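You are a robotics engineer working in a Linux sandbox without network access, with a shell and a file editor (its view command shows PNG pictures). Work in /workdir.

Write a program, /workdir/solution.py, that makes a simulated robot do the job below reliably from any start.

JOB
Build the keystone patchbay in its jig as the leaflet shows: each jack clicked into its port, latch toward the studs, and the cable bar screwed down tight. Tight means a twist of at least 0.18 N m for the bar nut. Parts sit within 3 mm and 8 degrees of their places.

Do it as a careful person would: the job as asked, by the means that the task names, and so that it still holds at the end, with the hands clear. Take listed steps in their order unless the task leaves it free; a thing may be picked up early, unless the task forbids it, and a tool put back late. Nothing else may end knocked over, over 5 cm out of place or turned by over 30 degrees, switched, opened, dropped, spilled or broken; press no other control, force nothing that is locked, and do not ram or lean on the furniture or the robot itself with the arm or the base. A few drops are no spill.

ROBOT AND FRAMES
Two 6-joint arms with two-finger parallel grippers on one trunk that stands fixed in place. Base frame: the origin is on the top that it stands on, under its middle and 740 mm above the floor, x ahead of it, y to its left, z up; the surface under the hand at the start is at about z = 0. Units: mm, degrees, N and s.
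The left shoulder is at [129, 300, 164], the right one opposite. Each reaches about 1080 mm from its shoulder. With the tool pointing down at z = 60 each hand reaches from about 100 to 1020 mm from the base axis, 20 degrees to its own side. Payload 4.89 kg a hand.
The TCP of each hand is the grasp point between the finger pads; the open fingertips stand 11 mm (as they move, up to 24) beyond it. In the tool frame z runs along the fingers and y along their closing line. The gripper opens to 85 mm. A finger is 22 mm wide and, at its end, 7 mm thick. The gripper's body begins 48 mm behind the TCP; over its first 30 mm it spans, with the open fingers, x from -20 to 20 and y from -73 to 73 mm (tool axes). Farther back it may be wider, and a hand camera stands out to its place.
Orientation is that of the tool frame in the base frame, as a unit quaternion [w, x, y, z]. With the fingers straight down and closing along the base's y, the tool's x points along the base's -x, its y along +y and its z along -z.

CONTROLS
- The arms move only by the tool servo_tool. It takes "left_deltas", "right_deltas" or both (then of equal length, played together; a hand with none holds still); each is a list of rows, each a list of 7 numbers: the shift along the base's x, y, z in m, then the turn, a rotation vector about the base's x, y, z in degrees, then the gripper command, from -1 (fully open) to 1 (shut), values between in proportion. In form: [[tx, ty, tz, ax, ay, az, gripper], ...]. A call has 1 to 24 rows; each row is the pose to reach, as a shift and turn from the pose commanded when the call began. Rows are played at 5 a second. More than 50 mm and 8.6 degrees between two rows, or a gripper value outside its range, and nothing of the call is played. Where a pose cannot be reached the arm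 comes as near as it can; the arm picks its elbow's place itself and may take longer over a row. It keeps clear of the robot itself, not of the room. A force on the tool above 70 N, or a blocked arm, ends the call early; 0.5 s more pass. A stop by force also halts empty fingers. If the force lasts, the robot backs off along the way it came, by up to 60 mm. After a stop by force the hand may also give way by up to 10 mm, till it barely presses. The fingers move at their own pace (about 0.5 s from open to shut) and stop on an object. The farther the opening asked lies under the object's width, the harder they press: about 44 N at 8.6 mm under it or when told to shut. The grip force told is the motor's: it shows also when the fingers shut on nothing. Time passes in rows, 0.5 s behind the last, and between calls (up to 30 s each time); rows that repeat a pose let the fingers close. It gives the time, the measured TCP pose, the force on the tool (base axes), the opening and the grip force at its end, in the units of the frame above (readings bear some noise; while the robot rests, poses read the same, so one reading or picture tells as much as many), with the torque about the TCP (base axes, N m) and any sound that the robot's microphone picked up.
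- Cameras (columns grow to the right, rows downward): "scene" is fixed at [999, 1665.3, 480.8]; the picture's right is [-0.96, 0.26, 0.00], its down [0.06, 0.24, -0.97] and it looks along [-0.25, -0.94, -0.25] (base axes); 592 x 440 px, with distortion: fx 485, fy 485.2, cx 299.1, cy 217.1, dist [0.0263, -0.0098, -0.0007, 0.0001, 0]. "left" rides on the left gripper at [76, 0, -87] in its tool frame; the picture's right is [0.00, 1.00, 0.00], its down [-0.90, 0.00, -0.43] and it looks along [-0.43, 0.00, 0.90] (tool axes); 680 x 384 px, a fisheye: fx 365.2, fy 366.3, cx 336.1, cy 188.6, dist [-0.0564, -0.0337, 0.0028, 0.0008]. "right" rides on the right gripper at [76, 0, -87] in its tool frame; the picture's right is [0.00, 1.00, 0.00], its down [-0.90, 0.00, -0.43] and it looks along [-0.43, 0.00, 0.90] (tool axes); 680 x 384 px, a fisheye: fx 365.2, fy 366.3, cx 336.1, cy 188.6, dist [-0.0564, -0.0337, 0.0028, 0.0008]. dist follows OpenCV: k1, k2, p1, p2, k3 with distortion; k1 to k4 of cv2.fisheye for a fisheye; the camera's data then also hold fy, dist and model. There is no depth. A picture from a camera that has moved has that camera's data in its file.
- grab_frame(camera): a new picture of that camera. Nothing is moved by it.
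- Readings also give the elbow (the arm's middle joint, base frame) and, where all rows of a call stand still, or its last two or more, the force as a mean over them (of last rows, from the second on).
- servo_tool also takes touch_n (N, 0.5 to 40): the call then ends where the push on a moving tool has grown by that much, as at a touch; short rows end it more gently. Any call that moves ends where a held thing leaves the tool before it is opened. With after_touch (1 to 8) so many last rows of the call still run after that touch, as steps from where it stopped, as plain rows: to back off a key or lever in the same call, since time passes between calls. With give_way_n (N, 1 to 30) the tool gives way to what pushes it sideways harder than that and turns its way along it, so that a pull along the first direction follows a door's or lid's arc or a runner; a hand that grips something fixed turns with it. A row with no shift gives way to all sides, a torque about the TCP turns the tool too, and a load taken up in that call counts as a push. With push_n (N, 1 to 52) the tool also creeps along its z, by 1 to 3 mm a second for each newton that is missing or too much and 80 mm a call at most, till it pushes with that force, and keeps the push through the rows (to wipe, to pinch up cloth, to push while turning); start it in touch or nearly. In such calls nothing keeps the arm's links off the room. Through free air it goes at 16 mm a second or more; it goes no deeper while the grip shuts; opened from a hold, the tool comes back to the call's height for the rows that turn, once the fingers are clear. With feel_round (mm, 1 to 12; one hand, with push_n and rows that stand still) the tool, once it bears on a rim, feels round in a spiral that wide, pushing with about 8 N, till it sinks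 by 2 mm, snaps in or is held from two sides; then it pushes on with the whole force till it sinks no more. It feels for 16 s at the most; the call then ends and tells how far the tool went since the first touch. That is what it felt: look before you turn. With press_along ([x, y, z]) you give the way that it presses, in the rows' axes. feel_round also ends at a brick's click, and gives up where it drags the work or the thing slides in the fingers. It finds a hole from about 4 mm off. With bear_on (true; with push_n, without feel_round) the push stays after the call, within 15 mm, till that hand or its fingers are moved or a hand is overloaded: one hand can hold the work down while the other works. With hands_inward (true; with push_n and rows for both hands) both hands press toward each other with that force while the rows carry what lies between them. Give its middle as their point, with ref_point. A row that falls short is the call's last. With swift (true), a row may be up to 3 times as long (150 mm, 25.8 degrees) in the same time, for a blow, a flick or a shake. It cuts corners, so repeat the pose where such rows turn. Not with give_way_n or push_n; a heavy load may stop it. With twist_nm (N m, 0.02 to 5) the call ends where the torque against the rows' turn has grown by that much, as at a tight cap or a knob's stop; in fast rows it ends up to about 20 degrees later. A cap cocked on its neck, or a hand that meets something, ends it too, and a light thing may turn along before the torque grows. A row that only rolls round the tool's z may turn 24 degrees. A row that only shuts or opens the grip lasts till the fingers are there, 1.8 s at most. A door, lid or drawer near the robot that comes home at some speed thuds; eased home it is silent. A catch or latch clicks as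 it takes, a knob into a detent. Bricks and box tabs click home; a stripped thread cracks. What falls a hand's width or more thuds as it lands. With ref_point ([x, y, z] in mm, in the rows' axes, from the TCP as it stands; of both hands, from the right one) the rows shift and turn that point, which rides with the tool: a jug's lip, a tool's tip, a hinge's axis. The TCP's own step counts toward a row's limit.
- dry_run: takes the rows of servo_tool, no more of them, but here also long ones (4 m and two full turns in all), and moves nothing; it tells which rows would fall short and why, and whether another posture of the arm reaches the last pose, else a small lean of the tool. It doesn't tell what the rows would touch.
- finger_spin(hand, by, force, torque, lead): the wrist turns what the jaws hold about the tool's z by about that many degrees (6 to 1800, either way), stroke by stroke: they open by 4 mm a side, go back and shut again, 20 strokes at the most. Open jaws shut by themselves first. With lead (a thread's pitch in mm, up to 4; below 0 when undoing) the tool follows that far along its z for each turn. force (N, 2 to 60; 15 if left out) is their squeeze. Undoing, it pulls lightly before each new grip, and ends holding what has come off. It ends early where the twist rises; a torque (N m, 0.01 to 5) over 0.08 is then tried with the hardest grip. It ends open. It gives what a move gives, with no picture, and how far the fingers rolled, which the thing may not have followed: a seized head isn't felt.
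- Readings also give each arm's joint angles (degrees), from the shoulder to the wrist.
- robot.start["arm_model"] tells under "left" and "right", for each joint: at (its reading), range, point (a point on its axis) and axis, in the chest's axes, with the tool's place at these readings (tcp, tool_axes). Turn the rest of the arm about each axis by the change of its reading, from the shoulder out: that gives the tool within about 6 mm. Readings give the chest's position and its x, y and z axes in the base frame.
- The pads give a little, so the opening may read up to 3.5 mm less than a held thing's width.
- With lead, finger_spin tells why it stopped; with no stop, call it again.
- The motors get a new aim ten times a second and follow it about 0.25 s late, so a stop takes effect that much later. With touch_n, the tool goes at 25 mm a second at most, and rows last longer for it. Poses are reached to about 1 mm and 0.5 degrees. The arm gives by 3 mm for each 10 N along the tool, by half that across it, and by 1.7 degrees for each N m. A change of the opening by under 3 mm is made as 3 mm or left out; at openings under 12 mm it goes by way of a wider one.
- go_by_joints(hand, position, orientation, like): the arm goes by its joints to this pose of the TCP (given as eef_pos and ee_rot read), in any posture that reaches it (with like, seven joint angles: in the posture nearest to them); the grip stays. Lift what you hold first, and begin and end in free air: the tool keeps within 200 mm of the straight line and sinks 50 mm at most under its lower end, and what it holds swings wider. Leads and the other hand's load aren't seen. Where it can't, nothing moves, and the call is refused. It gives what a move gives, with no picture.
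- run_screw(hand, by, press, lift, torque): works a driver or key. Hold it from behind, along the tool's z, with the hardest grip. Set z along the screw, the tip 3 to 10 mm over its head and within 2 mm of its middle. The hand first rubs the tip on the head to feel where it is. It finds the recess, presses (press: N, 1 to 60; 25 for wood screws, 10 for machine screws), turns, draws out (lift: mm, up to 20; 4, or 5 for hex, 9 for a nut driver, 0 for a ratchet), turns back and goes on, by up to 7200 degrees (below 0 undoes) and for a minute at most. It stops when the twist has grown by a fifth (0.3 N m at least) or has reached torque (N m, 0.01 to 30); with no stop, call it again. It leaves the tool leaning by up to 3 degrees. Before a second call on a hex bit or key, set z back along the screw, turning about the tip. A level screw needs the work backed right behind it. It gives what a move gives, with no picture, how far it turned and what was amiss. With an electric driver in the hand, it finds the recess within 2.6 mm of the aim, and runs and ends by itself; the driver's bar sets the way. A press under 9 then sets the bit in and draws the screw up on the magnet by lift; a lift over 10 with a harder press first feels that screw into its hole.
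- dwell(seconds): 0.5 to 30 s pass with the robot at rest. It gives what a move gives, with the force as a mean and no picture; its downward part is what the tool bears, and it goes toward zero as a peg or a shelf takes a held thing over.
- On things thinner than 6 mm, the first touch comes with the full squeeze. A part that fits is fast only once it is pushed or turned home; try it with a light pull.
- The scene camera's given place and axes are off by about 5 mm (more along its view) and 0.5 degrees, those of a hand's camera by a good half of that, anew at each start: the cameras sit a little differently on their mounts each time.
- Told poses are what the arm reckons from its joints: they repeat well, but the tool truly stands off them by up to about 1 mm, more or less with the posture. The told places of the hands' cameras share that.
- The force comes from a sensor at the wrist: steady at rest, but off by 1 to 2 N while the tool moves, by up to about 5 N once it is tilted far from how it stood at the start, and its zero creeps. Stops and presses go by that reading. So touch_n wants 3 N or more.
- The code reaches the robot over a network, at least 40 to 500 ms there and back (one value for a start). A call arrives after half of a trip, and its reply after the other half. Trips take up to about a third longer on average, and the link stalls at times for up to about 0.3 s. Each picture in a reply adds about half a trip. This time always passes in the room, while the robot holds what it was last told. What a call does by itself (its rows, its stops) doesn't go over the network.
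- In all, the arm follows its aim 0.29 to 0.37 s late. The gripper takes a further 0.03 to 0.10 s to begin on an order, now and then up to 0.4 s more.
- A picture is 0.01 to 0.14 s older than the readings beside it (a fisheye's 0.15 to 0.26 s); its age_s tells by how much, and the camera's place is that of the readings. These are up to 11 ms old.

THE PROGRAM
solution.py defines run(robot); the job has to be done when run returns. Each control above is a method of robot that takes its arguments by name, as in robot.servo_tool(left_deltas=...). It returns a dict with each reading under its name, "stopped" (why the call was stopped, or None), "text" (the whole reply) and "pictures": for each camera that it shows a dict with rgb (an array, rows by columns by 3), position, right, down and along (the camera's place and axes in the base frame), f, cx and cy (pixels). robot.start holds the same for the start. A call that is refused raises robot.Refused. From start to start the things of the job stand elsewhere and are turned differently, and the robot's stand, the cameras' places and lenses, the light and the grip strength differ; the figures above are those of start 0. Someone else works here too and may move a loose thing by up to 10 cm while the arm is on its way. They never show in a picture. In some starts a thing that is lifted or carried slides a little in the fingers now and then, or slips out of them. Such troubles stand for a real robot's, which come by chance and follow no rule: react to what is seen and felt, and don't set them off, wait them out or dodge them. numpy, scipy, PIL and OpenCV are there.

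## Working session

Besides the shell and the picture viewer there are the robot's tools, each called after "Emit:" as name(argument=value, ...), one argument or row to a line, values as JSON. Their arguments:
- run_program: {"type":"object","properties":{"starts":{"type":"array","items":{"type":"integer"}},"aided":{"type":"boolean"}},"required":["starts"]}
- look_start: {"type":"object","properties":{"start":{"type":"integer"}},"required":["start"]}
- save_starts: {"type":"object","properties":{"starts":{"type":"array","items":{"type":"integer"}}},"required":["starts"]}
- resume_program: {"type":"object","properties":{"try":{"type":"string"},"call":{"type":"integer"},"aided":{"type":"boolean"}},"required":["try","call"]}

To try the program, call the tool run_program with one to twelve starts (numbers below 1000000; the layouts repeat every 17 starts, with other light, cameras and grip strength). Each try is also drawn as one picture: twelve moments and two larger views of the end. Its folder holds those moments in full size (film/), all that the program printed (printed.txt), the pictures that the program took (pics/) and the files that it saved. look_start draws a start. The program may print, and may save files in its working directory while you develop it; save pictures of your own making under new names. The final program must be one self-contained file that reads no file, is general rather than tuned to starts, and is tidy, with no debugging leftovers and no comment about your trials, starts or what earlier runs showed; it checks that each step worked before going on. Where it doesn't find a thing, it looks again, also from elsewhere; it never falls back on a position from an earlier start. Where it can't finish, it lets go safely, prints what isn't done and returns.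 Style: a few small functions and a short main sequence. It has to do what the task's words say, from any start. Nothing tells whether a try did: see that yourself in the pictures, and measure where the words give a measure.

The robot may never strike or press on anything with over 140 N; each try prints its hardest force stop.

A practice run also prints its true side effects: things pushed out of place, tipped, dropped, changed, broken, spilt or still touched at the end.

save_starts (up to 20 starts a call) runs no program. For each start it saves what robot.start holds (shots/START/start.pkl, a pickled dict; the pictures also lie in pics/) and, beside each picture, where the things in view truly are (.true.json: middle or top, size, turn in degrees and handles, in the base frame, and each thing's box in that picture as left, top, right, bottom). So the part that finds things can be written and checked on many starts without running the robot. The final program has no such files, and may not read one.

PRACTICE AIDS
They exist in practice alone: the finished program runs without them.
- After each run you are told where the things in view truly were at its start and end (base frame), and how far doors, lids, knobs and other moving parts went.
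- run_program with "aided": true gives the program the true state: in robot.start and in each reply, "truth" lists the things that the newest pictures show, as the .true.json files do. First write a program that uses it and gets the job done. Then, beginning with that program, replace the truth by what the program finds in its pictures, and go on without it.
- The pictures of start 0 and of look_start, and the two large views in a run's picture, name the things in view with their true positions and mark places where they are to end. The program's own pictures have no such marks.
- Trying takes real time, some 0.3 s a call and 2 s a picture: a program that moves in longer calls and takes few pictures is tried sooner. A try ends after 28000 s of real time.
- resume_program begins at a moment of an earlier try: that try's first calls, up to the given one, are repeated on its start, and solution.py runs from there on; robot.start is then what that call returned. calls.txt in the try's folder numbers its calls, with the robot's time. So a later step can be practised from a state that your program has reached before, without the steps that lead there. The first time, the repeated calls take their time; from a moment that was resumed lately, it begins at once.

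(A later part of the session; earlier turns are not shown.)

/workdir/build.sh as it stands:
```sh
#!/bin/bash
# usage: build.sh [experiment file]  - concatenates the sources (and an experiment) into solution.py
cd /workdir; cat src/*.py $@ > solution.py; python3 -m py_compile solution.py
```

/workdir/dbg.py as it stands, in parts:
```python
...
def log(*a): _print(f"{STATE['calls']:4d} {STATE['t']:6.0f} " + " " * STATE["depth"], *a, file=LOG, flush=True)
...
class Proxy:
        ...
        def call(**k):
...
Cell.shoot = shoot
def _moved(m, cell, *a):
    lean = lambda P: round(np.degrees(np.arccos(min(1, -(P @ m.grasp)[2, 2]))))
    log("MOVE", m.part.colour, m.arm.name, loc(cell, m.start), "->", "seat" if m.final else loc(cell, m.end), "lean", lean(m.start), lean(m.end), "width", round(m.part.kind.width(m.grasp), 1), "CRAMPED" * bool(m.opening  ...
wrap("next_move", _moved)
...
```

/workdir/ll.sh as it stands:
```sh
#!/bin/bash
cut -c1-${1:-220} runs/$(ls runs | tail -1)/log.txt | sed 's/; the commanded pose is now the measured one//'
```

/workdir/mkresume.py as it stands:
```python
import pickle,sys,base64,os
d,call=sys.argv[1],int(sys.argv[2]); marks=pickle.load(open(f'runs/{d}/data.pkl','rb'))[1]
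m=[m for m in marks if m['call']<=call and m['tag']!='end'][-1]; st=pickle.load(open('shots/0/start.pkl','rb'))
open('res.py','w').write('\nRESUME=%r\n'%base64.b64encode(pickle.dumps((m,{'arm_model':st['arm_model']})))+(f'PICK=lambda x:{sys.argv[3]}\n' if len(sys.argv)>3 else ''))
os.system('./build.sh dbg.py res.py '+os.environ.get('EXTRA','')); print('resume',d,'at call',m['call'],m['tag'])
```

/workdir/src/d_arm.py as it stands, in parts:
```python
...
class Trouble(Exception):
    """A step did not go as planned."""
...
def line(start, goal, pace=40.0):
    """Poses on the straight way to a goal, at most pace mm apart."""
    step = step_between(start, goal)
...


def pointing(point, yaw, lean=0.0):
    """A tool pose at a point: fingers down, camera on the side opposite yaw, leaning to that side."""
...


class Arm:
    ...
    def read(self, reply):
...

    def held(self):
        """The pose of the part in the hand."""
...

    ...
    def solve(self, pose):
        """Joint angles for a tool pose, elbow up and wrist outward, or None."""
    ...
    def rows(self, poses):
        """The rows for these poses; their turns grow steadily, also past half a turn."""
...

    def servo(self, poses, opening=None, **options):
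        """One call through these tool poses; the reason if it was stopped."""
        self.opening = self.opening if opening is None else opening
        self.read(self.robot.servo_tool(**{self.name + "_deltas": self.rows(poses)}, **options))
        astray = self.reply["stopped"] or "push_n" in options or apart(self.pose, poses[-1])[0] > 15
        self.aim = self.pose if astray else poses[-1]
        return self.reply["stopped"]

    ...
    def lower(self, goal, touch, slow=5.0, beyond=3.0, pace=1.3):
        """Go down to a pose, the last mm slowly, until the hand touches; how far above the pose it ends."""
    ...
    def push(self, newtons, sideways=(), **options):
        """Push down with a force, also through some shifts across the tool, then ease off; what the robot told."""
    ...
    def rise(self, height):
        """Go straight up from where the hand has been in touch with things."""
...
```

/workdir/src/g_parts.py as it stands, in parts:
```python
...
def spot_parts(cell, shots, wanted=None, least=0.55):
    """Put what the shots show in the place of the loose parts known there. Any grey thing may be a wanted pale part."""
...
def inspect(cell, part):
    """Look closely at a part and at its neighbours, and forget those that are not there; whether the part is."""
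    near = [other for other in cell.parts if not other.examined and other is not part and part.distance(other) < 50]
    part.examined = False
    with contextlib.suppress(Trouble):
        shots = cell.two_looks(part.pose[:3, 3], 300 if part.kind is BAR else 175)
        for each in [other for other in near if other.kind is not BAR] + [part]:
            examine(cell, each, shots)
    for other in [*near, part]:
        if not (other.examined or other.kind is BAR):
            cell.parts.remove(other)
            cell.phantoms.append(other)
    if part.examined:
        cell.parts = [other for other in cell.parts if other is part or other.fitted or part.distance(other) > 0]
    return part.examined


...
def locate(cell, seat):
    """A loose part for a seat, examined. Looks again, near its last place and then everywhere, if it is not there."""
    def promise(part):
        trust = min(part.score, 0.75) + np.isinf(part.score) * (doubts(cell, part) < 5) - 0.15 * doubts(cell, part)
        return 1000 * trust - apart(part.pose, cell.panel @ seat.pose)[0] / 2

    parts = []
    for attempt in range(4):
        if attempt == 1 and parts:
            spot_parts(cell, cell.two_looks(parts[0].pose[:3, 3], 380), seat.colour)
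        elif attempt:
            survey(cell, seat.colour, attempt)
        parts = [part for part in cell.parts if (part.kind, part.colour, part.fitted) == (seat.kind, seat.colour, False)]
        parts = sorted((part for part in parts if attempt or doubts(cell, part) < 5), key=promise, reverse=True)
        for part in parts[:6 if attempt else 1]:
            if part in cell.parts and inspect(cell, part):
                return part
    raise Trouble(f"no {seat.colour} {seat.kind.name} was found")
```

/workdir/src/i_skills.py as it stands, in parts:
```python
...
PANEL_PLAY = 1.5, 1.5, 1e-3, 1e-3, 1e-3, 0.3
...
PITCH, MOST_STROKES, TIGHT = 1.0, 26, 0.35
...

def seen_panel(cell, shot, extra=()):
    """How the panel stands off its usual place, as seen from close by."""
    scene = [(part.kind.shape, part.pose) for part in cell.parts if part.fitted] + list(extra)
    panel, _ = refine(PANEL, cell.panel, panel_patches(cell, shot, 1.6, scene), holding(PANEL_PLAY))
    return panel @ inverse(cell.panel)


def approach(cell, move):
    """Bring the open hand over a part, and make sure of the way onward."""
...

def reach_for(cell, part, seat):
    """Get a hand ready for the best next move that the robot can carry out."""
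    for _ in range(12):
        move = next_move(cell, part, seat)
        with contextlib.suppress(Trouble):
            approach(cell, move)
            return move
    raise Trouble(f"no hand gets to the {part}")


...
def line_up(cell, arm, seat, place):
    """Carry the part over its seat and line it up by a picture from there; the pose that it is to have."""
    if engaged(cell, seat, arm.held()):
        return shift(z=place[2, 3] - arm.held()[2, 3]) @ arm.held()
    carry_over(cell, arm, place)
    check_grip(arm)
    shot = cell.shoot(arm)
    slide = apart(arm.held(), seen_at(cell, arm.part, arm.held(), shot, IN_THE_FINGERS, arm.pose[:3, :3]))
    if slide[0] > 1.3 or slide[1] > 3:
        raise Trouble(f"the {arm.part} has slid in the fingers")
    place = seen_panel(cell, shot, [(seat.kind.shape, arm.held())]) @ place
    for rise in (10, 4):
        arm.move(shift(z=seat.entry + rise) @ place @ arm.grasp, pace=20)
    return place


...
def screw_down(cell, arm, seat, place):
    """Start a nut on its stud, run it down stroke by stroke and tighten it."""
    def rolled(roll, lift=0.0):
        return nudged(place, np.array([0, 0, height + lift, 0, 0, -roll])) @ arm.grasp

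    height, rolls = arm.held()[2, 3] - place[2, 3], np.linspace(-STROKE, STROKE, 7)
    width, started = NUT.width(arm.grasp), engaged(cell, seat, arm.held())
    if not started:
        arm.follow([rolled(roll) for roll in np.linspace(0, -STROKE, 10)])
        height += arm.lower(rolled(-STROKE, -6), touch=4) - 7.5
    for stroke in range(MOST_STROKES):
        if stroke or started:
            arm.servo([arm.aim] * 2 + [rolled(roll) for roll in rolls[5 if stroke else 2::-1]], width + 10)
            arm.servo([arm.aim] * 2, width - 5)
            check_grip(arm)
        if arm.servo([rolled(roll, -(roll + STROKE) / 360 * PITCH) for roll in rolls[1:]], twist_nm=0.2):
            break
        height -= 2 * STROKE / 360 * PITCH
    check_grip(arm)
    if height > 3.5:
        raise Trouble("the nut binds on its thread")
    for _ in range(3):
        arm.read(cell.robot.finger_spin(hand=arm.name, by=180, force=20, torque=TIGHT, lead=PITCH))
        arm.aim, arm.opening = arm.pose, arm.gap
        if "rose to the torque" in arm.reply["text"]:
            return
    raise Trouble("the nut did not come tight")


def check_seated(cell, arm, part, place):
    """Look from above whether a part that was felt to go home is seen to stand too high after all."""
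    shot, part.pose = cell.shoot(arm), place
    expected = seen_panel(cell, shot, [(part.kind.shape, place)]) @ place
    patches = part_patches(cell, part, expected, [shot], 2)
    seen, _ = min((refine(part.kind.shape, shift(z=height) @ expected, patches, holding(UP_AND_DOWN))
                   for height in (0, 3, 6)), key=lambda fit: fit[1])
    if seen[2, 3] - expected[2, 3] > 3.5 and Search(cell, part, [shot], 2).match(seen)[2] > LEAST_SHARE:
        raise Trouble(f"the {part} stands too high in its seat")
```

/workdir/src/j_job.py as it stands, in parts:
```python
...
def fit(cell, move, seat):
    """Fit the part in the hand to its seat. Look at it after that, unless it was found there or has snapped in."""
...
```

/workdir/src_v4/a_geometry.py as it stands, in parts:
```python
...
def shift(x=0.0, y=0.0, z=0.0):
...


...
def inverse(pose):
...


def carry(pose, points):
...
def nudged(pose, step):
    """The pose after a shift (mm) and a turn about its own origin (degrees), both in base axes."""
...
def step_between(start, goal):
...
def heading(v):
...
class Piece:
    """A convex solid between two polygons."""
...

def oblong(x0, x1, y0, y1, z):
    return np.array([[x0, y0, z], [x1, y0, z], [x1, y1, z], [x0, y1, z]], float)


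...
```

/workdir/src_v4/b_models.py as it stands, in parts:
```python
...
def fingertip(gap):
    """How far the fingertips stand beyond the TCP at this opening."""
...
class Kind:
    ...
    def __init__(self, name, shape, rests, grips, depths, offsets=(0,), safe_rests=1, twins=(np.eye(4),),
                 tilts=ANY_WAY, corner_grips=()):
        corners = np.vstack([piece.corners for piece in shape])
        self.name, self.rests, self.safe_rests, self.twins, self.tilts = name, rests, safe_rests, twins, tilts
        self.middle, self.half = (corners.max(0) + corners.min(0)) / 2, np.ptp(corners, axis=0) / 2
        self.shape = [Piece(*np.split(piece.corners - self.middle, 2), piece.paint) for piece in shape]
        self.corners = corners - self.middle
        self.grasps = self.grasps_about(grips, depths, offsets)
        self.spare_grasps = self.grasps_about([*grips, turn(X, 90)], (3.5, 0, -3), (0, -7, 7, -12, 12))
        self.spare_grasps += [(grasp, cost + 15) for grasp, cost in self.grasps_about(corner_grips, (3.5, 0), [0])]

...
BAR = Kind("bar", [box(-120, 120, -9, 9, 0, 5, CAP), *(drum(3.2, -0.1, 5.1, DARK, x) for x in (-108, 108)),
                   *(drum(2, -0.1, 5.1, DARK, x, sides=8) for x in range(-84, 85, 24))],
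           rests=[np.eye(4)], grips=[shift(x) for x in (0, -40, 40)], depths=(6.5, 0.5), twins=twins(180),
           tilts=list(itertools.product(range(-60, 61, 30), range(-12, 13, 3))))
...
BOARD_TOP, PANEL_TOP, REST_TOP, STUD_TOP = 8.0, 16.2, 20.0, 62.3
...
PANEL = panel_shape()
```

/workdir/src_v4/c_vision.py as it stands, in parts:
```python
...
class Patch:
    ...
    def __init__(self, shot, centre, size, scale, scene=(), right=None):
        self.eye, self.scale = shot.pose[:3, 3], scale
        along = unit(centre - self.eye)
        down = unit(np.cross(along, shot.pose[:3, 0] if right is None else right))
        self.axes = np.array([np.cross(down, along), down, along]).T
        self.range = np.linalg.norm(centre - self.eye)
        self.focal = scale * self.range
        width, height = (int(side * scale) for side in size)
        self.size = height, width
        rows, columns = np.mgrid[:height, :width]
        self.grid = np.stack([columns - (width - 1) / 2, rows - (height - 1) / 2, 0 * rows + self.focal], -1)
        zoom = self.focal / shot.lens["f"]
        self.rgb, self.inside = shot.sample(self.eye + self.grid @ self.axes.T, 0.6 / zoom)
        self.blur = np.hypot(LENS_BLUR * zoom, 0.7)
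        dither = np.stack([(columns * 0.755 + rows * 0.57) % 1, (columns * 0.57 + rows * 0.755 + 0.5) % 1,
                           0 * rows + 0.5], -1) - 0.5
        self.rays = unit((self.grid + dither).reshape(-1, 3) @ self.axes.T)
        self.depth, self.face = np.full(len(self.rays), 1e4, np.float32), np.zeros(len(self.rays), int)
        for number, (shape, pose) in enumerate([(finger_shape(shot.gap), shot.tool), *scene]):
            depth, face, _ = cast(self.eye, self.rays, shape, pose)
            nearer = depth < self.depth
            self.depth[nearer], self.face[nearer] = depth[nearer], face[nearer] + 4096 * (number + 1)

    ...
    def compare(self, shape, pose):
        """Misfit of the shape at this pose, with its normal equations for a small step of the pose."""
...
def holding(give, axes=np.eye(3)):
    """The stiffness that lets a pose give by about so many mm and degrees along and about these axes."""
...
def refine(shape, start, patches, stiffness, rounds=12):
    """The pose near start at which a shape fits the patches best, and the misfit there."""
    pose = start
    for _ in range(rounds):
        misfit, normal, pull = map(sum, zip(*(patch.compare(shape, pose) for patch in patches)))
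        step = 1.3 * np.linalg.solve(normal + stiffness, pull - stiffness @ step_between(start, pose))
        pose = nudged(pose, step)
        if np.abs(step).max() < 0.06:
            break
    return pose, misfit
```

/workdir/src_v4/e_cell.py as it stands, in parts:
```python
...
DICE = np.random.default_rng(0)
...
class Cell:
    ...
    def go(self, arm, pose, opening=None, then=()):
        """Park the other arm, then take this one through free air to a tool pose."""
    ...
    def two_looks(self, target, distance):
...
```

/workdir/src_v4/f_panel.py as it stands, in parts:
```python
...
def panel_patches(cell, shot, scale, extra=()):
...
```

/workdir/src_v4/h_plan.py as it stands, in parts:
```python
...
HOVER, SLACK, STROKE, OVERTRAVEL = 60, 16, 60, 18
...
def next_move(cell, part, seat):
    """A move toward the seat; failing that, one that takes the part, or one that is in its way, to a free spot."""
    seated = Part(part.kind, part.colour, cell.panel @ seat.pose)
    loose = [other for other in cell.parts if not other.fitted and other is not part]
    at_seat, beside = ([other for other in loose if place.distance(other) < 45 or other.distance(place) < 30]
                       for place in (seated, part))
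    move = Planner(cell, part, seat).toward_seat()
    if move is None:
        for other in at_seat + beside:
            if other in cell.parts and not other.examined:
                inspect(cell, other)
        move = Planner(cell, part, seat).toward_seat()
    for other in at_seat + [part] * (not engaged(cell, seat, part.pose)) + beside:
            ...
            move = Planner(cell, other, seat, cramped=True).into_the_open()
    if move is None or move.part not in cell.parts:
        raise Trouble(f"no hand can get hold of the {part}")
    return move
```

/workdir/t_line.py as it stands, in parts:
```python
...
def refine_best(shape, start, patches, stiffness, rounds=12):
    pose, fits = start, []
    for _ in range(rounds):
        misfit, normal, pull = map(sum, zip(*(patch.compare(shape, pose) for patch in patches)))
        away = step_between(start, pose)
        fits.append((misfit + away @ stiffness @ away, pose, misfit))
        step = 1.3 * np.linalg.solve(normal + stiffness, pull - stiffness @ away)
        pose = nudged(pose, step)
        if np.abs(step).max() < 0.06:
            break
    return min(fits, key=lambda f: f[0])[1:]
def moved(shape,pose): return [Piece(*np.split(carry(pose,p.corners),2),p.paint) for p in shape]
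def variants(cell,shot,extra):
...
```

```bash
cd /workdir && cp -r src src_v5 && python3 - <<'E'
import re
def sub(f,a,b):
    s=open(f).read(); assert s.count(a)==1,(f,a,s.count(a)); open(f,'w').write(s.replace(a,b))
sub('src/a_geometry.py','''def oblong(x0''','''def moved(shape, pose):
    return [Piece(*np.split(carry(pose, piece.corners), 2), piece.paint) for piece in shape]


def oblong(x0''')
sub('src/b_models.py','''        self.shape = [Piece(*np.split(piece.corners - self.middle, 2), piece.paint) for piece in shape]
        self.corners = corners - self.middle
''','''        self.shape, self.corners = moved(shape, shift(*-self.middle)), corners - self.middle
''')
sub('src/c_vision.py','face[nearer] + 4096 * (number + 1)','face[nearer] + 8192 * (number + 1)')
sub('src/c_vision.py','''    pose = start
    for _ in range(rounds):
        misfit, normal, pull = map(sum, zip(*(patch.compare(shape, pose) for patch in patches)))
        step = 1.3 * np.linalg.solve(normal + stiffness, pull - stiffness @ step_between(start, pose))
        pose = nudged(pose, step)
        if np.abs(step).max() < 0.06:
            break
    return pose, misfit
''','''    pose, fits = start, []
    for _ in range(rounds):
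        misfit, normal, pull = map(sum, zip(*(patch.compare(shape, pose) for patch in patches)))
        away = step_between(start, pose)
        fits.append((misfit + away @ stiffness @ away, pose, misfit))
        step = 1.3 * np.linalg.solve(normal + stiffness, pull - stiffness @ away)
        pose = nudged(pose, step)
        if np.abs(step).max() < 0.06:
            break
    return min(fits, key=lambda fit: fit[0])[1:]
''')
sub('src/i_skills.py','''def seen_panel(cell, shot, extra=()):
    """How the panel stands off its usual place, as seen from close by."""
    scene = [(part.kind.shape, part.pose) for part in cell.parts if part.fitted] + list(extra)
    panel, _ = refine(PANEL, cell.panel, panel_patches(cell, shot, 1.6, scene), holding(PANEL_PLAY))
    return panel @ inverse(cell.panel)
''','''def seen_panel(cell, shot, kind, pose):
    """How the panel with its fitted parts stands off its usual place, as seen past a part at this pose."""
    fitted = [moved(part.kind.shape, inverse(cell.panel) @ part.pose) for part in cell.parts if part.fitted]
    patches = panel_patches(cell, shot, 1.6, [(kind.shape, pose)])
    panel, _ = refine(sum(fitted, PANEL), cell.panel, patches, holding(PANEL_PLAY))
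    return panel @ inverse(cell.panel)
''')
sub('src/i_skills.py','seen_panel(cell, shot, [(seat.kind.shape, arm.held())])','seen_panel(cell, shot, seat.kind, arm.held())')
sub('src/i_skills.py','seen_panel(cell, shot, [(part.kind.shape, place)])','seen_panel(cell, shot, part.kind, place)')
sub('src/d_arm.py','''    def servo(self, poses, opening=None, **options):''','''    def call(self, control, **arguments):
        try:
            self.read(control(**arguments))
        except self.robot.Refused as refusal:
            raise Trouble(f"the robot refused a move: {refusal}") from refusal

    def servo(self, poses, opening=None, **options):''')
sub('src/d_arm.py','''self.read(self.robot.servo_tool(**{self.name + "_deltas": self.rows(poses)}, **options))''','''self.call(self.robot.servo_tool, **{self.name + "_deltas": self.rows(poses)}, **options)''')
sub('src/i_skills.py','arm.read(cell.robot.finger_spin(hand=arm.name, by=180, force=20, torque=TIGHT, lead=PITCH))','arm.call(cell.robot.finger_spin, hand=arm.name, by=180, force=20, torque=TIGHT, lead=PITCH)')
E
grep -h -A2 "touch_n': 4} z \(8\|9\)" runs/043_*/log.txt | grep "touch_n': 4" | cut -c1-120; cat t5.py t5s.py
```

```text
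 722   1475    servo_ {'touch_n': 4} z 89.3 F [1.7, 0.8, -0.1] Tz -0.02 gap 24.4 touch
 800   1626    servo_ {'touch_n': 4} z 93.2 F [0.6, 1.3, -0.4] Tz -0.01 gap 25.3 touch
 650   1275    servo_ {'touch_n': 4} z 89.0 F [0.4, 0.3, -0.6] Tz 0.01 gap 26.1 touch
 734   1455    servo_ {'touch_n': 4} z 97.9 F [0.2, -1.2, 1.2] Tz -0.01 gap 26.1 touch
 655   1280    servo_ {'touch_n': 4} z 89.9 F [1.1, -0.1, 0.5] Tz 0.01 gap 25.9 touch
 760   1498    servo_ {'touch_n': 4} z 89.1 F [-0.1, -0.9, 1.9] Tz 0.0 gap 24.7 touch
 633   1194    servo_ {'touch_n': 4} z 89.3 F [0.1, -0.2, 1.1] Tz 0.02 gap 25.9 touch
 737   1409    servo_ {'touch_n': 4} z 88.8 F [-0.3, 0.1, 0.5] Tz 0.05 gap 24.3 touch
 750   1591    servo_ {'touch_n': 4} z 89.4 F [0.1, 0.3, 1.2] Tz -0.01 gap 25.9 touch
 829   1764    servo_ {'touch_n': 4} z 90.3 F [-0.6, -0.5, 1.7] Tz 0.01 gap 24.1 touch
 656   1333    servo_ {'touch_n': 4} z 89.4 F [-1.2, 0.9, 4.1] Tz 0.02 gap 24.0 
 734   1495    servo_ {'touch_n': 4} z 89.1 F [-0.7, 0.5, 0.9] Tz 0.04 gap 24.4 touch
 699   1492    servo_ {'touch_n': 4} z 89.1 F [1.4, 0.3, 2.7] Tz 0.03 gap 24.3 touch
 799   1714    servo_ {'touch_n': 4} z 89.4 F [0.6, -0.8, 2.2] Tz 0.02 gap 25.9 touch
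 681   1278    servo_ {'touch_n': 4} z 89.4 F [-0.4, 1.1, 0.5] Tz 0.02 gap 24.1 touch
 763   1446    servo_ {'touch_n': 4} z 95.3 F [-0.4, 0.9, 0.9] Tz 0.0 gap 25.2 touch
 681   1331    servo_ {'touch_n': 4} z 89.2 F [0.9, 0.5, 0.4] Tz 0.02 gap 24.0 touch
 763   1502    servo_ {'touch_n': 4} z 89.1 F [1.2, 1.3, 0.6] Tz 0.01 gap 24.0 touch
from dev import *
import sys
LAB=pickle.load(open('lab.pkl','rb')); res={}
k=int(sys.argv[1])
for r in RUNS[k::2]:
    cell,P,T,S=loadcal(r)
    for i,t in enumerate(T):
        col,pose=LAB[r][i]; p=Part(KINDS[col],col,pose); t0=time.time(); sh=[S[f'p{i}_{k}'] for k in (0,1)]
        ok=examine(cell,p,sh)
        if not p.examined: print(r[-2:],i,col,'not there'); continue
        tilt=np.degrees(np.arccos(p.pose[2,2])); e=p.pose[:3,3]-t['centre']
        base=np.degrees(np.arccos(min(1,unit(sh[0].pose[:3,3]-p.pose[:3,3])@unit(sh[1].pose[:3,3]-p.pose[:3,3]))))
        res[r,i]=(col,p.pose,ok,p.score,[0,0,0,np.zeros(6)],base,p.flat,tilt,t,e,time.time()-t0)
pickle.dump(res,open(f'res{k}.pkl','wb'))
from dev import *
R={**pickle.load(open('res0.pkl','rb')),**pickle.load(open('res1.pkl','rb'))}
for n in ('jack','spacer','nut'):
    V=[v for v in R.values() if n in v[8]['name']]; F=[v for v in V if v[6]]
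    print(n,len(V),'flat',len(F),'score',np.percentile([v[3] for v in V],[0,10,50]),'time',np.mean([v[10] for v in V]).round(1),'gain',np.percentile([v[4][0]-v[4][2] for v in F],[0,50,90,100]),'err sd',np.std([v[9] for v in F],0),np.abs([v[9] for v in F]).max(0))
for (r,i),(col,pose,ok,score,dbg,base,flat,tilt,t,e,tt) in sorted(R.items()):
    tt=t['tilt']; odd=min(abs(tilt-tt),abs(180-tilt-tt))
    if not ok or not flat or odd>3 or np.abs(e).max()>2.2: print(r[-2:],i,col,ok,round(score,2),'flat',flat,'tilt',round(tilt),tt,'e',e.round(1),'base',round(base),'gain',round(dbg[0]-dbg[1]),round(dbg[0]-dbg[2]),dbg[3].round(1))
```

```bash
cd /workdir && awk '$1>=975 && $1<=1010' runs/044_start50/log.txt | cut -c1-200; cat t_plan.py; ls *.txt *.pkl
```

```text
 976   1826    servo_ {'touch_n': 6} z 40.7 F [0.2, -0.1, 0.8] Tz 0.04 gap 34.6 
 978   1827  held gap 17.9 | cable bar true-est [ 0.5  0.3 -0.2] tilt 0 est 180
 978   1827  seen_at [ 0.2  0.  -0.   0.   0.   0.1] | cable bar true-est [0.3 0.3 0.4] tilt 0 est 180
 982   1833    servo_ {} z 134.9 F [0.6, 0.1, 0.8] Tz 0.02 gap 32.0  heard: thud
 984   1834  held gap 0.0 | keystone panel true-est [-35.7  28.1 -81.8] tilt 0 est 175
 986   1838  Trouble with the cable bar on the spacers: INJECTED at [ -6.  46. 117.].
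 986   1838  LOCATE the cable bar on the spacers
 992   1844  examine steel False [-127.2   26.6   26.7] LEANING | spacer tube true-est [-21.6  -5.8   7.3] tilt 0 est 0
 992   1844  examine white True [-6.2 45.7 10.6] flat | cable bar true-est [ 0.1 -0.4  0.4] tilt 0 est 0
 992   1844  Trouble with the cable bar on the spacers: no hand can get hold of the white bar.
 992   1844  LOCATE the cable bar on the spacers
 998   1880  examine white True [-5.9 45.9 10.6] flat | cable bar true-est [ 0.2 -0.1  0.4] tilt 0 est 0
 998   1880  Trouble with the cable bar on the spacers: no hand can get hold of the white bar.
 998   1880  LOCATE the cable bar on the spacers
1004   1916  examine white True [-6.  45.6 10.6] flat | cable bar true-est [ 0.3 -0.3  0.4] tilt 0 est 0
1004   1916  Trouble with the cable bar on the spacers: no hand can get hold of the white bar.
1004   1916  LOCATE the cable bar on the spacers
1010   1951  examine white True [-6.  45.8 10.6] flat | cable bar true-est [ 0.2 -0.2  0.4] tilt 0 est 0
1010   1951  Trouble with the cable bar on the spacers: no hand can get hold of the white bar.
1010   1951  LOCATE the cable bar on the spacers
from dev import *
import sys
R={**pickle.load(open('res0.pkl','rb')),**pickle.load(open('res1.pkl','rb'))}
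for r in RUNS[int(sys.argv[1])::2]:
    cell,P,T,S=loadcal(r); out=[]; tt=[]; hs=[]; rt=[]
    for (rr,i),v in R.items():
        if rr==r:
            p=Part(KINDS[v[0]],v[0],v[1],1); p.examined=True; p.flat=v[6]; cell.parts.append(p)
    b=Part(BAR,'white',cell.panel@shift(0,130,22.5)); b.examined=b.flat=True; cell.parts.append(b)
    for seat in seats():
        ps=[p for p in cell.parts if p.kind is seat.kind and p.colour==seat.colour and not p.fitted]
        if not ps: continue
        p=min(ps,key=lambda p:apart(p.pose,cell.panel@seat.pose)[0]); txt=''
        for k in range(5):
            t0=time.time()
            m=Planner(cell,p,seat).toward_seat()
            if m is None: txt+='FAIL'; break
            tt.append(time.time()-t0); cell.arms.sort(key=lambda a:a is not m.arm); A=m.arm
            lean=lambda P:round(np.degrees(np.arccos(min(1,-(P@m.grasp)[2,2]))))
            mg=min(m.arm.clearances(m.arm.solve(shift(z=dz)@P@m.grasp),hand_balls(40),cell.room(),cell.idle_rods(m.arm))[0] for P,dz in ((m.start,0),(m.end,-18*m.final)))
            txt+=m.arm.name[0].upper()+(f'({mg:.0f})' if mg<10 else '')+('' if m.final else f'{lean(m.start)}/{lean(m.end)}')
            a,e=(shift(z=HOVER)@P@m.grasp for P in (m.start,m.end)); A.joints=A.solve(a); cell.arms[1].joints=PARKED[cell.arms[1].name]; A.part,A.grasp=p,m.grasp; cell.parts.remove(p); t0=time.time()
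            path=next((q for count in (50,150,400) for q in cell.routes(A,A.solve(e),A.balls(p.kind.width(m.grasp)),count)),None); rt.append(time.time()-t0)
            if path is None: txt+='NOROUTE'
            else:
                pts=np.array([A.skeleton(q)[0][:3,3] for q in path]); h=pts[:,2].max()-max(a[2,3],e[2,3]); side=max(rod_distance(np.array([[*q[:2],0,0]]),[(a[:3,3]*(1,1,0),e[:3,3]*(1,1,0)+1e-3,0)]) for q in pts)
                hs.append((h,side,abs(A.joints[5]-A.solve(e)[5]))); txt+=f'^{h:.0f}>{side:.0f}'*int(h>60 or side>90)
            cell.parts.append(p); A.part=None
            p.pose=m.end; p.flat=True
            if m.final: p.fitted=True; break
        out.append(txt)
    print(r[-2:],' '.join(out),'| t',round(sum(tt)),round(max(tt)),'route t',round(sum(rt)),'h,side,roll mean',np.mean(hs,0).round(),'max',np.max(hs,0).round(),flush=True)
cal.pkl
cal0.pkl
cols.pkl
fit0.pkl
lab.pkl
lay.pkl
layouts.txt
res0.pkl
res0_old.pkl
res1.pkl
res1_old.pkl
t50.txt
t51.txt
tl0.txt
tl1.pkl
tl1.txt
tp0.txt
tp0n.txt
tp1.txt
tp1n.txt
ts0.txt
ts1.txt
```

```bash
cd /workdir && python3 - <<'E'
def sub(f,a,b):
    s=open(f).read(); assert s.count(a)==1,(f,a,s.count(a)); open(f,'w').write(s.replace(a,b))
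sub('src/i_skills.py','''        height += arm.lower(rolled(-STROKE, -6), touch=4) - 7.5
''','''        height += arm.lower(rolled(-STROKE, -6), touch=4) - 7.5
        arm.servo([rolled(-STROKE)])
''')
sub('src/i_skills.py','''arm.servo([arm.aim] * 2 + [rolled(roll) for roll in rolls[5 if stroke else 2::-1]], width + 10)''','''arm.servo([arm.aim] + [rolled(roll) for roll in rolls[6 if stroke else 3::-1]], width + 10)''')
sub('src/h_plan.py','''    """A move toward the seat; failing that, one that takes the part, or one that is in its way, to a free spot."""''','''    """A move toward the seat; else one that takes the part, or one that is in its way, to a free spot; else None."""''')
sub('src/h_plan.py','''    if move is None or move.part not in cell.parts:
        raise Trouble(f"no hand can get hold of the {part}")
    return move
''','''    return move if move and move.part in cell.parts else None
''')
sub('src/i_skills.py','''def reach_for(cell, part, seat):
    """Get a hand ready for the best next move that the robot can carry out."""
    for _ in range(12):
        move = next_move(cell, part, seat)
        with contextlib.suppress(Trouble):
            approach(cell, move)
            return move
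    raise Trouble(f"no hand gets to the {part}")
''','''def drag_clear(cell, bar):
    """Draw the bar away from the panel under the shut fingertips, so that a finger fits in between."""
    away = np.sign(carry(inverse(cell.panel), bar.pose[:3, 3])[1]) * cell.panel[:3, 1]
    for arm, yaw in itertools.product(list(cell.arms), (0, 180)):
        tool = pointing(bar.pose[:3, 3] + (BAR.half[2] + fingertip(0)) * Z, heading(bar.pose[:, 0]) + yaw)
        with contextlib.suppress(Trouble):
            cell.go(arm, shift(z=HOVER) @ tool, 0, [tool])
            if arm.lower(tool, touch=5) < 3:
                arm.push(8, [step * away @ tool[:3, :3] for step in range(2, 31, 2)])
            return arm.rise(HOVER)


def reach_for(cell, part, seat):
    """Get a hand ready for the best next move that the robot can carry out."""
    for move in itertools.islice(iter(lambda: next_move(cell, part, seat), None), 12):
        with contextlib.suppress(Trouble):
            approach(cell, move)
            return move
    if part.kind is BAR and part.pose[2, 3] < PANEL_TOP:
        drag_clear(cell, part)
    raise Trouble(f"no hand can get hold of the {part} where it lies")
''')
sub('src/g_parts.py','''            spot_parts(cell, cell.two_looks(parts[0].pose[:3, 3], 380), seat.colour)
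''','''            with contextlib.suppress(Trouble):
                spot_parts(cell, cell.two_looks(parts[0].pose[:3, 3], 380), seat.colour)
''')
s=open('dbg.py').read()
s=s.replace('''def _moved(m, cell, *a):
''','''def _moved(m, cell, *a):
    if m is None: return log("MOVE none")
''');open('dbg.py','w').write(s)
E
python3 mkresume.py 044_start50 986; (OMP_NUM_THREADS=1 python3 t5.py 0 > t50.txt 2>&1; OMP_NUM_THREADS=1 python3 t5.py 1 > t51.txt 2>&1 ) > /dev/null 2>&1 &
cp res0.pkl res0_old.pkl; cp res1.pkl res1_old.pkl; python3 t5s.py > t5s_old.txt; cat t5s_old.txt | cut -c1-200
```

```text
resume 044_start50 at call 986 the cable bar on the spacers
jack 110 flat 106 score [0. 0. 0.] time 4.8 gain [0. 0. 0. 0.] err sd [0.54 0.62 0.18] [1.34 1.76 1.9 ]
spacer 28 flat 28 score [0. 0. 0.] time 1.1 gain [0. 0. 0. 0.] err sd [0.58 0.56 0.  ] [1.63 1.57 0.1 ]
nut 25 flat 25 score [0. 0. 0.] time 2.1 gain [0. 0. 0. 0.] err sd [0.43 0.51 0.2 ] [1.23 1.61 1.4 ]
17 10 red True 0.0 flat False tilt 111 109 e [-0.1 -0.3 -0.1] base 43 gain 0 0 [0. 0. 0. 0. 0. 0.]
21 11 red True 0.0 flat False tilt 109 107 e [-0.9 -0.7  0.2] base 44 gain 0 0 [0. 0. 0. 0. 0. 0.]
19 0 green True 0.0 flat False tilt 109 108 e [-0.1  1.  -0.4] base 36 gain 0 0 [0. 0. 0. 0. 0. 0.]
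28 11 blue True 0.0 flat False tilt 102 100 e [-0.7 -1.4 -2. ] base 45 gain 0 0 [0. 0. 0. 0. 0. 0.]
```

Emit:
resume_program(
  try="044_start50",
  call=986,
  aided=true,
)

```text
start 50: the program ran to its end; ended at 2394 s after 131 calls; force stops 0; side effects: none; picture: runs/045_start50/film.png
truly, at the start (base frame, mm): spacer tube middle [433.0, 624.0, 25.0], turned -124.0 degrees; spacer tube middle [306.0, 497.0, 25.0], turned -43.0 degrees; cable bar middle [390.0, 284.0, 23.0], turned -135.0 degrees; panel jack middle [525.0, 602.0, 17.0], turned -153.0 degrees; panel jack middle [216.0, 224.0, 17.0], turned 162.0 degrees; panel jack middle [530.0, 496.0, 17.0], turned 60.0 degrees; panel jack middle [163.0, 263.0, 17.0], turned -19.0 degrees; panel jack middle [640.0, 409.0, 17.0], turned 28.0 degrees; panel jack middle [584.0, 503.0, 17.0], turned -60.0 degrees; panel jack middle [243.0, 71.0, 17.0], turned -29.0 degrees; panel jack middle [298.0, 90.0, 17.0], turned -51.0 degrees; bar nut middle [52.0, 70.0, 8.0], turned -64.0 degrees; bar nut middle [383.0, 167.0, 16.0], turned -36.0 degrees; patchbay leaflet middle [566.0, 134.0, 133.0], turned -137.0 degrees; blue network lead middle [567.0, 749.0, 3.0]; patchbay kit board middle [348.0, 327.0, 10.0], turned -135.0 degrees
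truly, at the end (base frame, mm): spacer tube middle [233.0, 289.0, 34.0], turned -126.0 degrees; spacer tube middle [386.0, 441.0, 34.0], turned -65.0 degrees; cable bar middle [333.0, 350.0, 11.0], turned -135.0 degrees; panel jack middle [357.0, 437.0, 24.0], turned -135.0 degrees; panel jack middle [340.0, 420.0, 25.0], turned -135.0 degrees; panel jack middle [323.0, 403.0, 24.0], turned -135.0 degrees; panel jack middle [306.0, 386.0, 24.0], turned -135.0 degrees; panel jack middle [289.0, 369.0, 24.0], turned -135.0 degrees; panel jack middle [271.0, 352.0, 25.0], turned -135.0 degrees; panel jack middle [255.0, 335.0, 25.0], turned -135.0 degrees; panel jack middle [238.0, 318.0, 25.0], turned -135.0 degrees; bar nut middle [52.0, 70.0, 8.0], turned -64.0 degrees; bar nut middle [384.0, 167.0, 16.0], turned -36.0 degrees
Trouble with the cable bar on the spacers: no hand can get hold of the white bar where it lies.
Trouble with the cable bar on the spacers: no hand can get hold of the white bar where it lies.
Trouble with the cable bar on the spacers: no hand can get hold of the white bar where it lies.
Trouble with the cable bar on the spacers: no hand can get hold of the white bar where it lies.
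Trouble with the cable bar on the spacers: no hand can get hold of the white bar where it lies.
Trouble with the cable bar on the spacers: no hand can get hold of the white bar where it lies.
Trouble with the cable bar on the spacers: no hand can get hold of the white bar where it lies.
Trouble with the cable bar on the spacers: no hand can get hold of the white bar where it lies.
Trouble with the cable bar on the spacers: no hand can get hold of the white bar where it lies.
Trouble with the cable bar on the spacers: no hand can get hold of the white bar where it lies.
sim 2394.2 real 1289 calls 1117
```

```bash
cd /workdir; ./ll.sh | head -40; python3 t5s.py | cut -c1-200; cat t50.txt t51.txt
```

```text
 986      0  LOCATE the cable bar on the spacers
 992   1844  examine steel False [-127.2   26.6   26.7] LEANING | spacer tube true-est [-21.6  -5.8   7.3] tilt 0 est 0
 992   1844  examine white True [-6.2 45.9 10.6] flat | cable bar true-est [-0.1 -0.3  0.4] tilt 0 est 0
 992   1844  MOVE none
 995   1884    servo_ {'touch_n': 5} z 37.1 F [0.5, 0.0, 0.6] Tz 0.04 gap 0.0 touch
 996   1888    servo_ {'push_n': 8} z 32.3 F [-5.0, 4.6, 7.6] Tz -0.01 gap 0.0 
 999   1893  Trouble with the cable bar on the spacers: no hand can get hold of the white bar where it lies.
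 999   1893  LOCATE the cable bar on the spacers
1005   1900  examine white True [-5.7 45.6 10.6] flat | cable bar true-est [ 0.5 -0.2  0.4] tilt 0 est 0
1005   1900  MOVE none
1008   1939    servo_ {'touch_n': 5} z 37.3 F [-0.3, -0.1, 0.6] Tz 0.02 gap 0.0 touch
1009   1944    servo_ {'push_n': 8} z 32.2 F [-3.7, 4.7, 7.1] Tz 0.02 gap 0.0 
1012   1949  Trouble with the cable bar on the spacers: no hand can get hold of the white bar where it lies.
1012   1949  LOCATE the cable bar on the spacers
1018   1955  examine white True [-5.9 45.2 10.6] flat | cable bar true-est [-0.3  0.4  0.4] tilt 0 est 0
1018   1955  MOVE none
1021   1994    servo_ {'touch_n': 5} z 37.1 F [0.2, -0.3, 0.9] Tz 0.04 gap 0.0 touch
1022   1999    servo_ {'push_n': 8} z 32.2 F [-5.1, 2.3, 8.6] Tz -0.05 gap 0.0 
1025   2004  Trouble with the cable bar on the spacers: no hand can get hold of the white bar where it lies.
1025   2004  LOCATE the cable bar on the spacers
1031   2010  examine white True [-6.1 45.  10.6] flat | cable bar true-est [-0.4  0.1  0.4] tilt 0 est 0
1031   2010  MOVE none
1034   2049    servo_ {'touch_n': 5} z 37.1 F [0.4, 0.1, 0.9] Tz 0.02 gap 0.0 touch
1035   2054    servo_ {'push_n': 8} z 32.5 F [-4.8, 3.9, 7.2] Tz 0.0 gap 0.0 
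1038   2058  Trouble with the cable bar on the spacers: no hand can get hold of the white bar where it lies.
1038   2058  LOCATE the cable bar on the spacers
1044   2065  examine white True [-6.1 44.6 10.6] flat | cable bar true-est [-0.1 -0.2  0.4] tilt 0 est 0
1044   2065  MOVE none
1047   2104    servo_ {'touch_n': 5} z 37.0 F [0.0, -0.3, 0.9] Tz 0.04 gap 0.0 touch
1048   2108    servo_ {'push_n': 8} z 32.2 F [-4.3, 3.8, 7.9] Tz -0.03 gap 0.0 
1050   2112  Trouble with the cable bar on the spacers: no hand can get hold of the white bar where it lies.
1050   2112  LOCATE the cable bar on the spacers
1056   2118  examine white True [-5.9 44.7 10.6] flat | cable bar true-est [0.1 0.1 0.4] tilt 0 est 0
1056   2118  MOVE none
1059   2158    servo_ {'touch_n': 5} z 37.1 F [0.5, 0.2, 0.7] Tz 0.03 gap 0.0 touch
1060   2163    servo_ {'push_n': 8} z 32.1 F [-5.2, 2.9, 7.5] Tz 0.03 gap 0.0 
1062   2166  Trouble with the cable bar on the spacers: no hand can get hold of the white bar where it lies.
1062   2166  LOCATE the cable bar on the spacers
1068   2172  examine white True [-6.1 44.1 10.6] flat | cable bar true-est [ 0.3 -0.5  0.4] tilt 0 est 0
1068   2172  MOVE none
jack 110 flat 106 score [0. 0. 0.] time 4.2 gain [0. 0. 0. 0.] err sd [0.55 0.63 0.18] [1.34 1.79 1.9 ]
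spacer 28 flat 28 score [0. 0. 0.] time 1.0 gain [0. 0. 0. 0.] err sd [0.58 0.56 0.  ] [1.62 1.5  0.1 ]
nut 25 flat 25 score [0. 0. 0.] time 1.8 gain [0. 0. 0. 0.] err sd [0.42 0.51 0.2 ] [1.21 1.59 1.4 ]
17 10 red True 0.0 flat False tilt 111 109 e [-0.2 -0.3 -0. ] base 43 gain 0 0 [0. 0. 0. 0. 0. 0.]
21 11 red True 0.0 flat False tilt 109 107 e [-0.9 -0.7  0.2] base 44 gain 0 0 [0. 0. 0. 0. 0. 0.]
19 0 green True 0.0 flat False tilt 109 108 e [-0.1  1.  -0.4] base 36 gain 0 0 [0. 0. 0. 0. 0. 0.]
28 11 blue True 0.0 flat False tilt 102 100 e [-0.7 -1.4 -2. ] base 45 gain 0 0 [0. 0. 0. 0. 0. 0.]
19 3 yellow not there
27 0 blue not there
```

```bash
cd /workdir && python3 - <<'E'
s=open('src/i_skills.py').read()
a=s.index('def drag_clear'); b=s.index('def reach_for')
s=s[:a]+'''def shove_clear(cell, bar):
    """Shove one end of the bar aslant, away from the panel, so that a finger fits in between."""
    away = np.sign(carry(inverse(cell.panel), bar.pose[:3, 3])[1]) * cell.panel[:3, 1]
    along = DICE.choice([-1, 1]) * bar.pose[:3, 0] * (1, 1, 0)
    behind = bar.pose[:3, 3] * (1, 1, 0) - (BAR.half[0] + 13) * along + 4 * away
    for arm, yaw in itertools.product(list(cell.arms), (90, -90)):
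        tool = pointing(behind + (BOARD_TOP + 2 + fingertip(0)) * Z, heading(along) + yaw)
        with contextlib.suppress(Trouble):
            cell.go(arm, shift(z=HOVER) @ tool, 0, [tool])
            if arm.lower(tool, touch=5, slow=12, beyond=0) < 2:
                arm.servo(line(tool, shift(*50 * along + 26 * away) @ tool, 5), touch_n=8)
            return arm.rise(HOVER)


'''+s[b:]
s=s.replace('drag_clear(cell, part)','shove_clear(cell, part)')
open('src/i_skills.py','w').write(s)
E
python3 mkresume.py 044_start50 986
```

```text
resume 044_start50 at call 986 the cable bar on the spacers
```

Emit:
resume_program(
  try="044_start50",
  call=986,
  aided=true,
)

```text
start 50: the program ran to its end; ended at 2536 s after 283 calls; force stops 0; side effects: none; picture: runs/046_start50/film.png
truly, at the start (base frame, mm): spacer tube middle [433.0, 624.0, 25.0], turned -124.0 degrees; spacer tube middle [306.0, 497.0, 25.0], turned -43.0 degrees; cable bar middle [390.0, 284.0, 23.0], turned -135.0 degrees; panel jack middle [525.0, 602.0, 17.0], turned -153.0 degrees; panel jack middle [216.0, 224.0, 17.0], turned 162.0 degrees; panel jack middle [530.0, 496.0, 17.0], turned 60.0 degrees; panel jack middle [163.0, 263.0, 17.0], turned -19.0 degrees; panel jack middle [640.0, 409.0, 17.0], turned 28.0 degrees; panel jack middle [584.0, 503.0, 17.0], turned -60.0 degrees; panel jack middle [243.0, 71.0, 17.0], turned -29.0 degrees; panel jack middle [298.0, 90.0, 17.0], turned -51.0 degrees; bar nut middle [52.0, 70.0, 8.0], turned -64.0 degrees; bar nut middle [383.0, 167.0, 16.0], turned -36.0 degrees; patchbay leaflet middle [566.0, 134.0, 133.0], turned -137.0 degrees; blue network lead middle [567.0, 749.0, 3.0]; patchbay kit board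 middle [348.0, 327.0, 10.0], turned -135.0 degrees
truly, at the end (base frame, mm): cable bar middle [308.0, 366.0, 53.0], turned -135.0 degrees; panel jack middle [356.0, 437.0, 24.0], turned -135.0 degrees; panel jack middle [339.0, 420.0, 25.0], turned -135.0 degrees; panel jack middle [322.0, 403.0, 24.0], turned -134.0 degrees; panel jack middle [305.0, 386.0, 24.0], turned -135.0 degrees; panel jack middle [288.0, 369.0, 24.0], turned -135.0 degrees; panel jack middle [271.0, 352.0, 25.0], turned -135.0 degrees; panel jack middle [254.0, 335.0, 25.0], turned -135.0 degrees; panel jack middle [237.0, 318.0, 25.0], turned -135.0 degrees; bar nut middle [232.0, 289.0, 63.0], turned 68.0 degrees; bar nut middle [384.0, 442.0, 63.0], turned 158.0 degrees
Trouble with the cable bar on the spacers: no hand can get hold of the white bar where it lies.
Trouble with the cable bar on the spacers: no hand can get hold of the white bar where it lies.
Trouble with the cable bar on the spacers: the white bar is not in the fingers as it should be.
sim 2536.2 real 1392 calls 1269
```

```bash
cd /workdir; ./ll.sh | head -70
```

```text
 986      0  LOCATE the cable bar on the spacers
 992   1844  examine steel False [-127.2   26.6   26.7] LEANING | spacer tube true-est [-21.6  -5.8   7.3] tilt 0 est 0
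 992   1844  examine white True [-6.1 45.9 10.6] flat | cable bar true-est [ 0.1 -0.2  0.4] tilt 0 est 0
 992   1844  MOVE none
 999   1897    servo_ {'touch_n': 5} z 34.2 F [-0.4, -0.8, 0.1] Tz 0.0 gap 0.0 
1000   1899    servo_ {'touch_n': 8} z 34.1 F [-0.2, -0.5, 0.4] Tz -0.01 gap 0.0 touch
1001   1901  Trouble with the cable bar on the spacers: no hand can get hold of the white bar where it lies.
1001   1901  LOCATE the cable bar on the spacers
1007   1908  examine white True [ 4.6 45.7 10.6] flat | cable bar true-est [-0.3 -0.7  0.4] tilt 0 est 0
1007   1908  MOVE none
1010   1946    servo_ {'touch_n': 5} z 34.2 F [-0.3, -0.7, -0.2] Tz 0.0 gap 0.0 
1011   1950    servo_ {'touch_n': 8} z 34.5 F [0.4, -0.5, 1.0] Tz -0.01 gap 0.0 
1012   1951  Trouble with the cable bar on the spacers: no hand can get hold of the white bar where it lies.
1012   1951  LOCATE the cable bar on the spacers
1018   1958  examine white True [47.2 49.3 10.6] flat | cable bar true-est [ 0.1 -0.   0.4] tilt 0 est 0
1018   1958  MOVE white left [47.2 49.3 10.6] -> [-0.  72.  10.6] lean 0 0 width 18.0 CRAMPED
1023   1996  seen_at [-0.   0.1 -0.   0.  -0.  -0.1] | cable bar true-est [ 0.2 -0.1  0.4] tilt 0 est 0
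1025   2001    servo_ {'touch_n': 6} z 35.2 F [-0.5, -0.4, -0.3] Tz 0.0 gap 26.2 
1028   2006  Trouble with the cable bar on the spacers: the white bar is not in the fingers as it should be.
1028   2006  LOCATE the cable bar on the spacers
1034   2012  examine white True [47.2 49.  10.6] flat | cable bar true-est [ 0.4 -0.3  0.4] tilt 0 est 0
1034   2012  MOVE white right [47.2 49.  10.6] -> [-0.  72.  10.6] lean 0 0 width 18.0 CRAMPED
1042   2061  seen_at [ 0.1  0.1 -0.   0.  -0.  -0.2] | cable bar true-est [ 0.2 -0.4  0.4] tilt 0 est 0
1044   2066    servo_ {'touch_n': 6} z 35.2 F [0.5, -0.7, 2.1] Tz 0.03 gap 26.2 
1050   2075    servo_ {'touch_n': 4} z 35.2 F [-0.1, -0.7, 0.6] Tz 0.04 gap 17.9 touch
1052   2078  LOCATE the cable bar on the spacers
1058   2084  examine white True [-0.1 72.4 10.6] flat | cable bar true-est [-0.6 -0.3  0.4] tilt 0 est 0
1058   2084  MOVE white right [-0.1 72.4 10.6] -> seat lean 0 0 width 18.0 
1062   2119  seen_at [ 0.1  0.6 -0.   0.  -0.  -0.2] | cable bar true-est [-0.7 -0.9  0.4] tilt 0 est 180
1064   2125    servo_ {'touch_n': 6} z 34.2 F [0.3, -0.5, 1.2] Tz 0.03 gap 33.9 
1066   2126  held gap 17.9 | cable bar true-est [ 0.3 -0.6  0.3] tilt 0 est 180
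1066   2126  seen_at [-0.   0.2 -0.  -0.  -0.  -0. ] | cable bar true-est [ 0.3 -0.8  0.4] tilt 0 est 180
1070   2130  held gap 17.9 | cable bar true-est [-0.  -0.7 -0. ] tilt 1 est 179
1070   2130  seen_at [ 0.1 -0.   0.  -0.  -0.   0.1] | cable bar true-est [-0.1 -0.7 -0. ] tilt 1 est 179
1070   2130  panel [ 0.3 -0.2 -0.  -0.  -0.  -0.1]
1073   2136    servo_ {'touch_n': 7} z 80.9 F [0.7, -0.4, 0.2] Tz 0.0 gap 17.9 
1074   2138    servo_ {'touch_n': 10} z 79.3 F [0.9, 0.2, 1.0] Tz 0.04 gap 17.9 touch
1077   2141  panel [ 0.1 -0.3 -0.  -0.  -0.  -0. ]
1077   2141  Done: the cable bar on the spacers.
1077   2141  LOCATE the nut on stud 1
1084   2155  examine yellow True [ 88.3 207.9  15.7] flat | bar nut true-est [-0.5 -0.1  0.4] tilt 0 est 0
1084   2155  MOVE yellow left [ 88.3 207.9  15.7] -> seat lean 0 0 width 26.2 
1092   2179  seen_at [-0.2 -0.1  0.  -0.   0.  -0. ] | bar nut true-est [-0.3  0.   0.4] tilt 0 est 0
1094   2183    servo_ {'touch_n': 6} z 35.9 F [-0.1, -1.1, -0.6] Tz 0.0 gap 41.9 
1096   2185  held gap 24.0 | bar nut true-est [-0.6 -0.2  0.3] tilt 1 est 0
1096   2185  seen_at [-0.4 -0.6  0.  -0.   0.  -0. ] | bar nut true-est [-0.1  0.4  0.4] tilt 1 est 0
1100   2189  held gap 24.0 | bar nut true-est [0.1 0.3 0.7] tilt 0 est 0
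1100   2189  seen_at [-0.3 -0.2 -0.   0.   0.  -0. ] | bar nut true-est [0.3 0.5 0.7] tilt 0 est 0
1100   2189  panel [ 1.3 -1.   0.  -0.  -0.   0.2]
1104   2197    servo_ {'touch_n': 4} z 89.5 F [-0.3, -0.9, 0.1] Tz 0.01 gap 24.0 touch
1106   2200    servo_ {'twist_nm': 0.2} z 89.1 F [-0.9, -2.1, 2.4] Tz 0.04 gap 24.0 
1109   2206    servo_ {'twist_nm': 0.2} z 87.4 F [-0.4, -1.1, -0.1] Tz 0.03 gap 25.6 
1112   2212    servo_ {'twist_nm': 0.2} z 86.9 F [0.7, -2.3, -0.7] Tz 0.03 gap 25.6 
1115   2218    servo_ {'twist_nm': 0.2} z 86.8 F [0.2, -1.9, -0.3] Tz 0.02 gap 24.0 
1118   2224    servo_ {'twist_nm': 0.2} z 86.4 F [-3.0, -3.1, 0.5] Tz 0.02 gap 25.6 
1121   2230    servo_ {'twist_nm': 0.2} z 85.8 F [-3.8, -2.6, 0.2] Tz 0.02 gap 25.6 
1124   2236    servo_ {'twist_nm': 0.2} z 85.6 F [-3.6, -2.7, 0.7] Tz 0.02 gap 24.0 
1127   2241    servo_ {'twist_nm': 0.2} z 85.3 F [-3.5, -2.3, 0.3] Tz 0.02 gap 25.6 
1130   2247    servo_ {'twist_nm': 0.2} z 84.7 F [-2.9, -2.9, 0.6] Tz 0.01 gap 25.6 
1133   2253    servo_ {'twist_nm': 0.2} z 84.8 F [-3.4, -2.3, 0.4] Tz 0.01 gap 24.0 
1136   2259    servo_ {'twist_nm': 0.2} z 84.4 F [-3.8, -1.9, 0.6] Tz 0.02 gap 25.6 
1139   2265    servo_ {'twist_nm': 0.2} z 84.8 F [-4.0, -2.5, 3.4] Tz 0.02 gap 25.6 
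1142   2271    servo_ {'twist_nm': 0.2} z 84.3 F [-2.9, -3.4, 1.1] Tz 0.01 gap 24.0 
1145   2277    servo_ {'twist_nm': 0.2} z 84.1 F [0.4, -2.1, -0.2] Tz 0.02 gap 25.6 
1148   2283    servo_ {'twist_nm': 0.2} z 83.4 F [-0.3, -2.0, -0.7] Tz 0.01 gap 25.6 
1151   2289    servo_ {'twist_nm': 0.2} z 82.8 F [0.4, -1.6, -0.4] Tz -0.03 gap 24.0 
1154   2294    servo_ {'twist_nm': 0.2} z 82.4 F [1.1, -2.4, -0.4] Tz 0.04 gap 25.6 
1157   2300    servo_ {'twist_nm': 0.2} z 82.6 F [-0.4, -0.3, -0.4] Tz -0.27 gap 24.0 stopped in row 3 (left hand): the torque grew by the amount asked
1158   2311    finger {'hand': 'left', 'by': 180, 'force': 20, 'torque': 0.35, 'lead': 1.0} z 82.6 F [0.0, -1.3, -0.7] Tz -0.01 gap 35.8 the twist at the wrist rose to the torque asked for
1161   2314  panel [ 1.  -0.8  0.  -0.  -0.   0.1]
```

```bash
cd /workdir && ./build.sh dbg.py && awk 'length>120{print FILENAME":"FNR": "length}' src/*.py; python3 -m pyflakes solution.py 2>&1 | head
```

```text
src/b_models.py:89: 123
src/e_cell.py:28: 121
src/g_parts.py:292: 121
src/i_skills.py:140: 121
python3.13: No module named pyflakes
```

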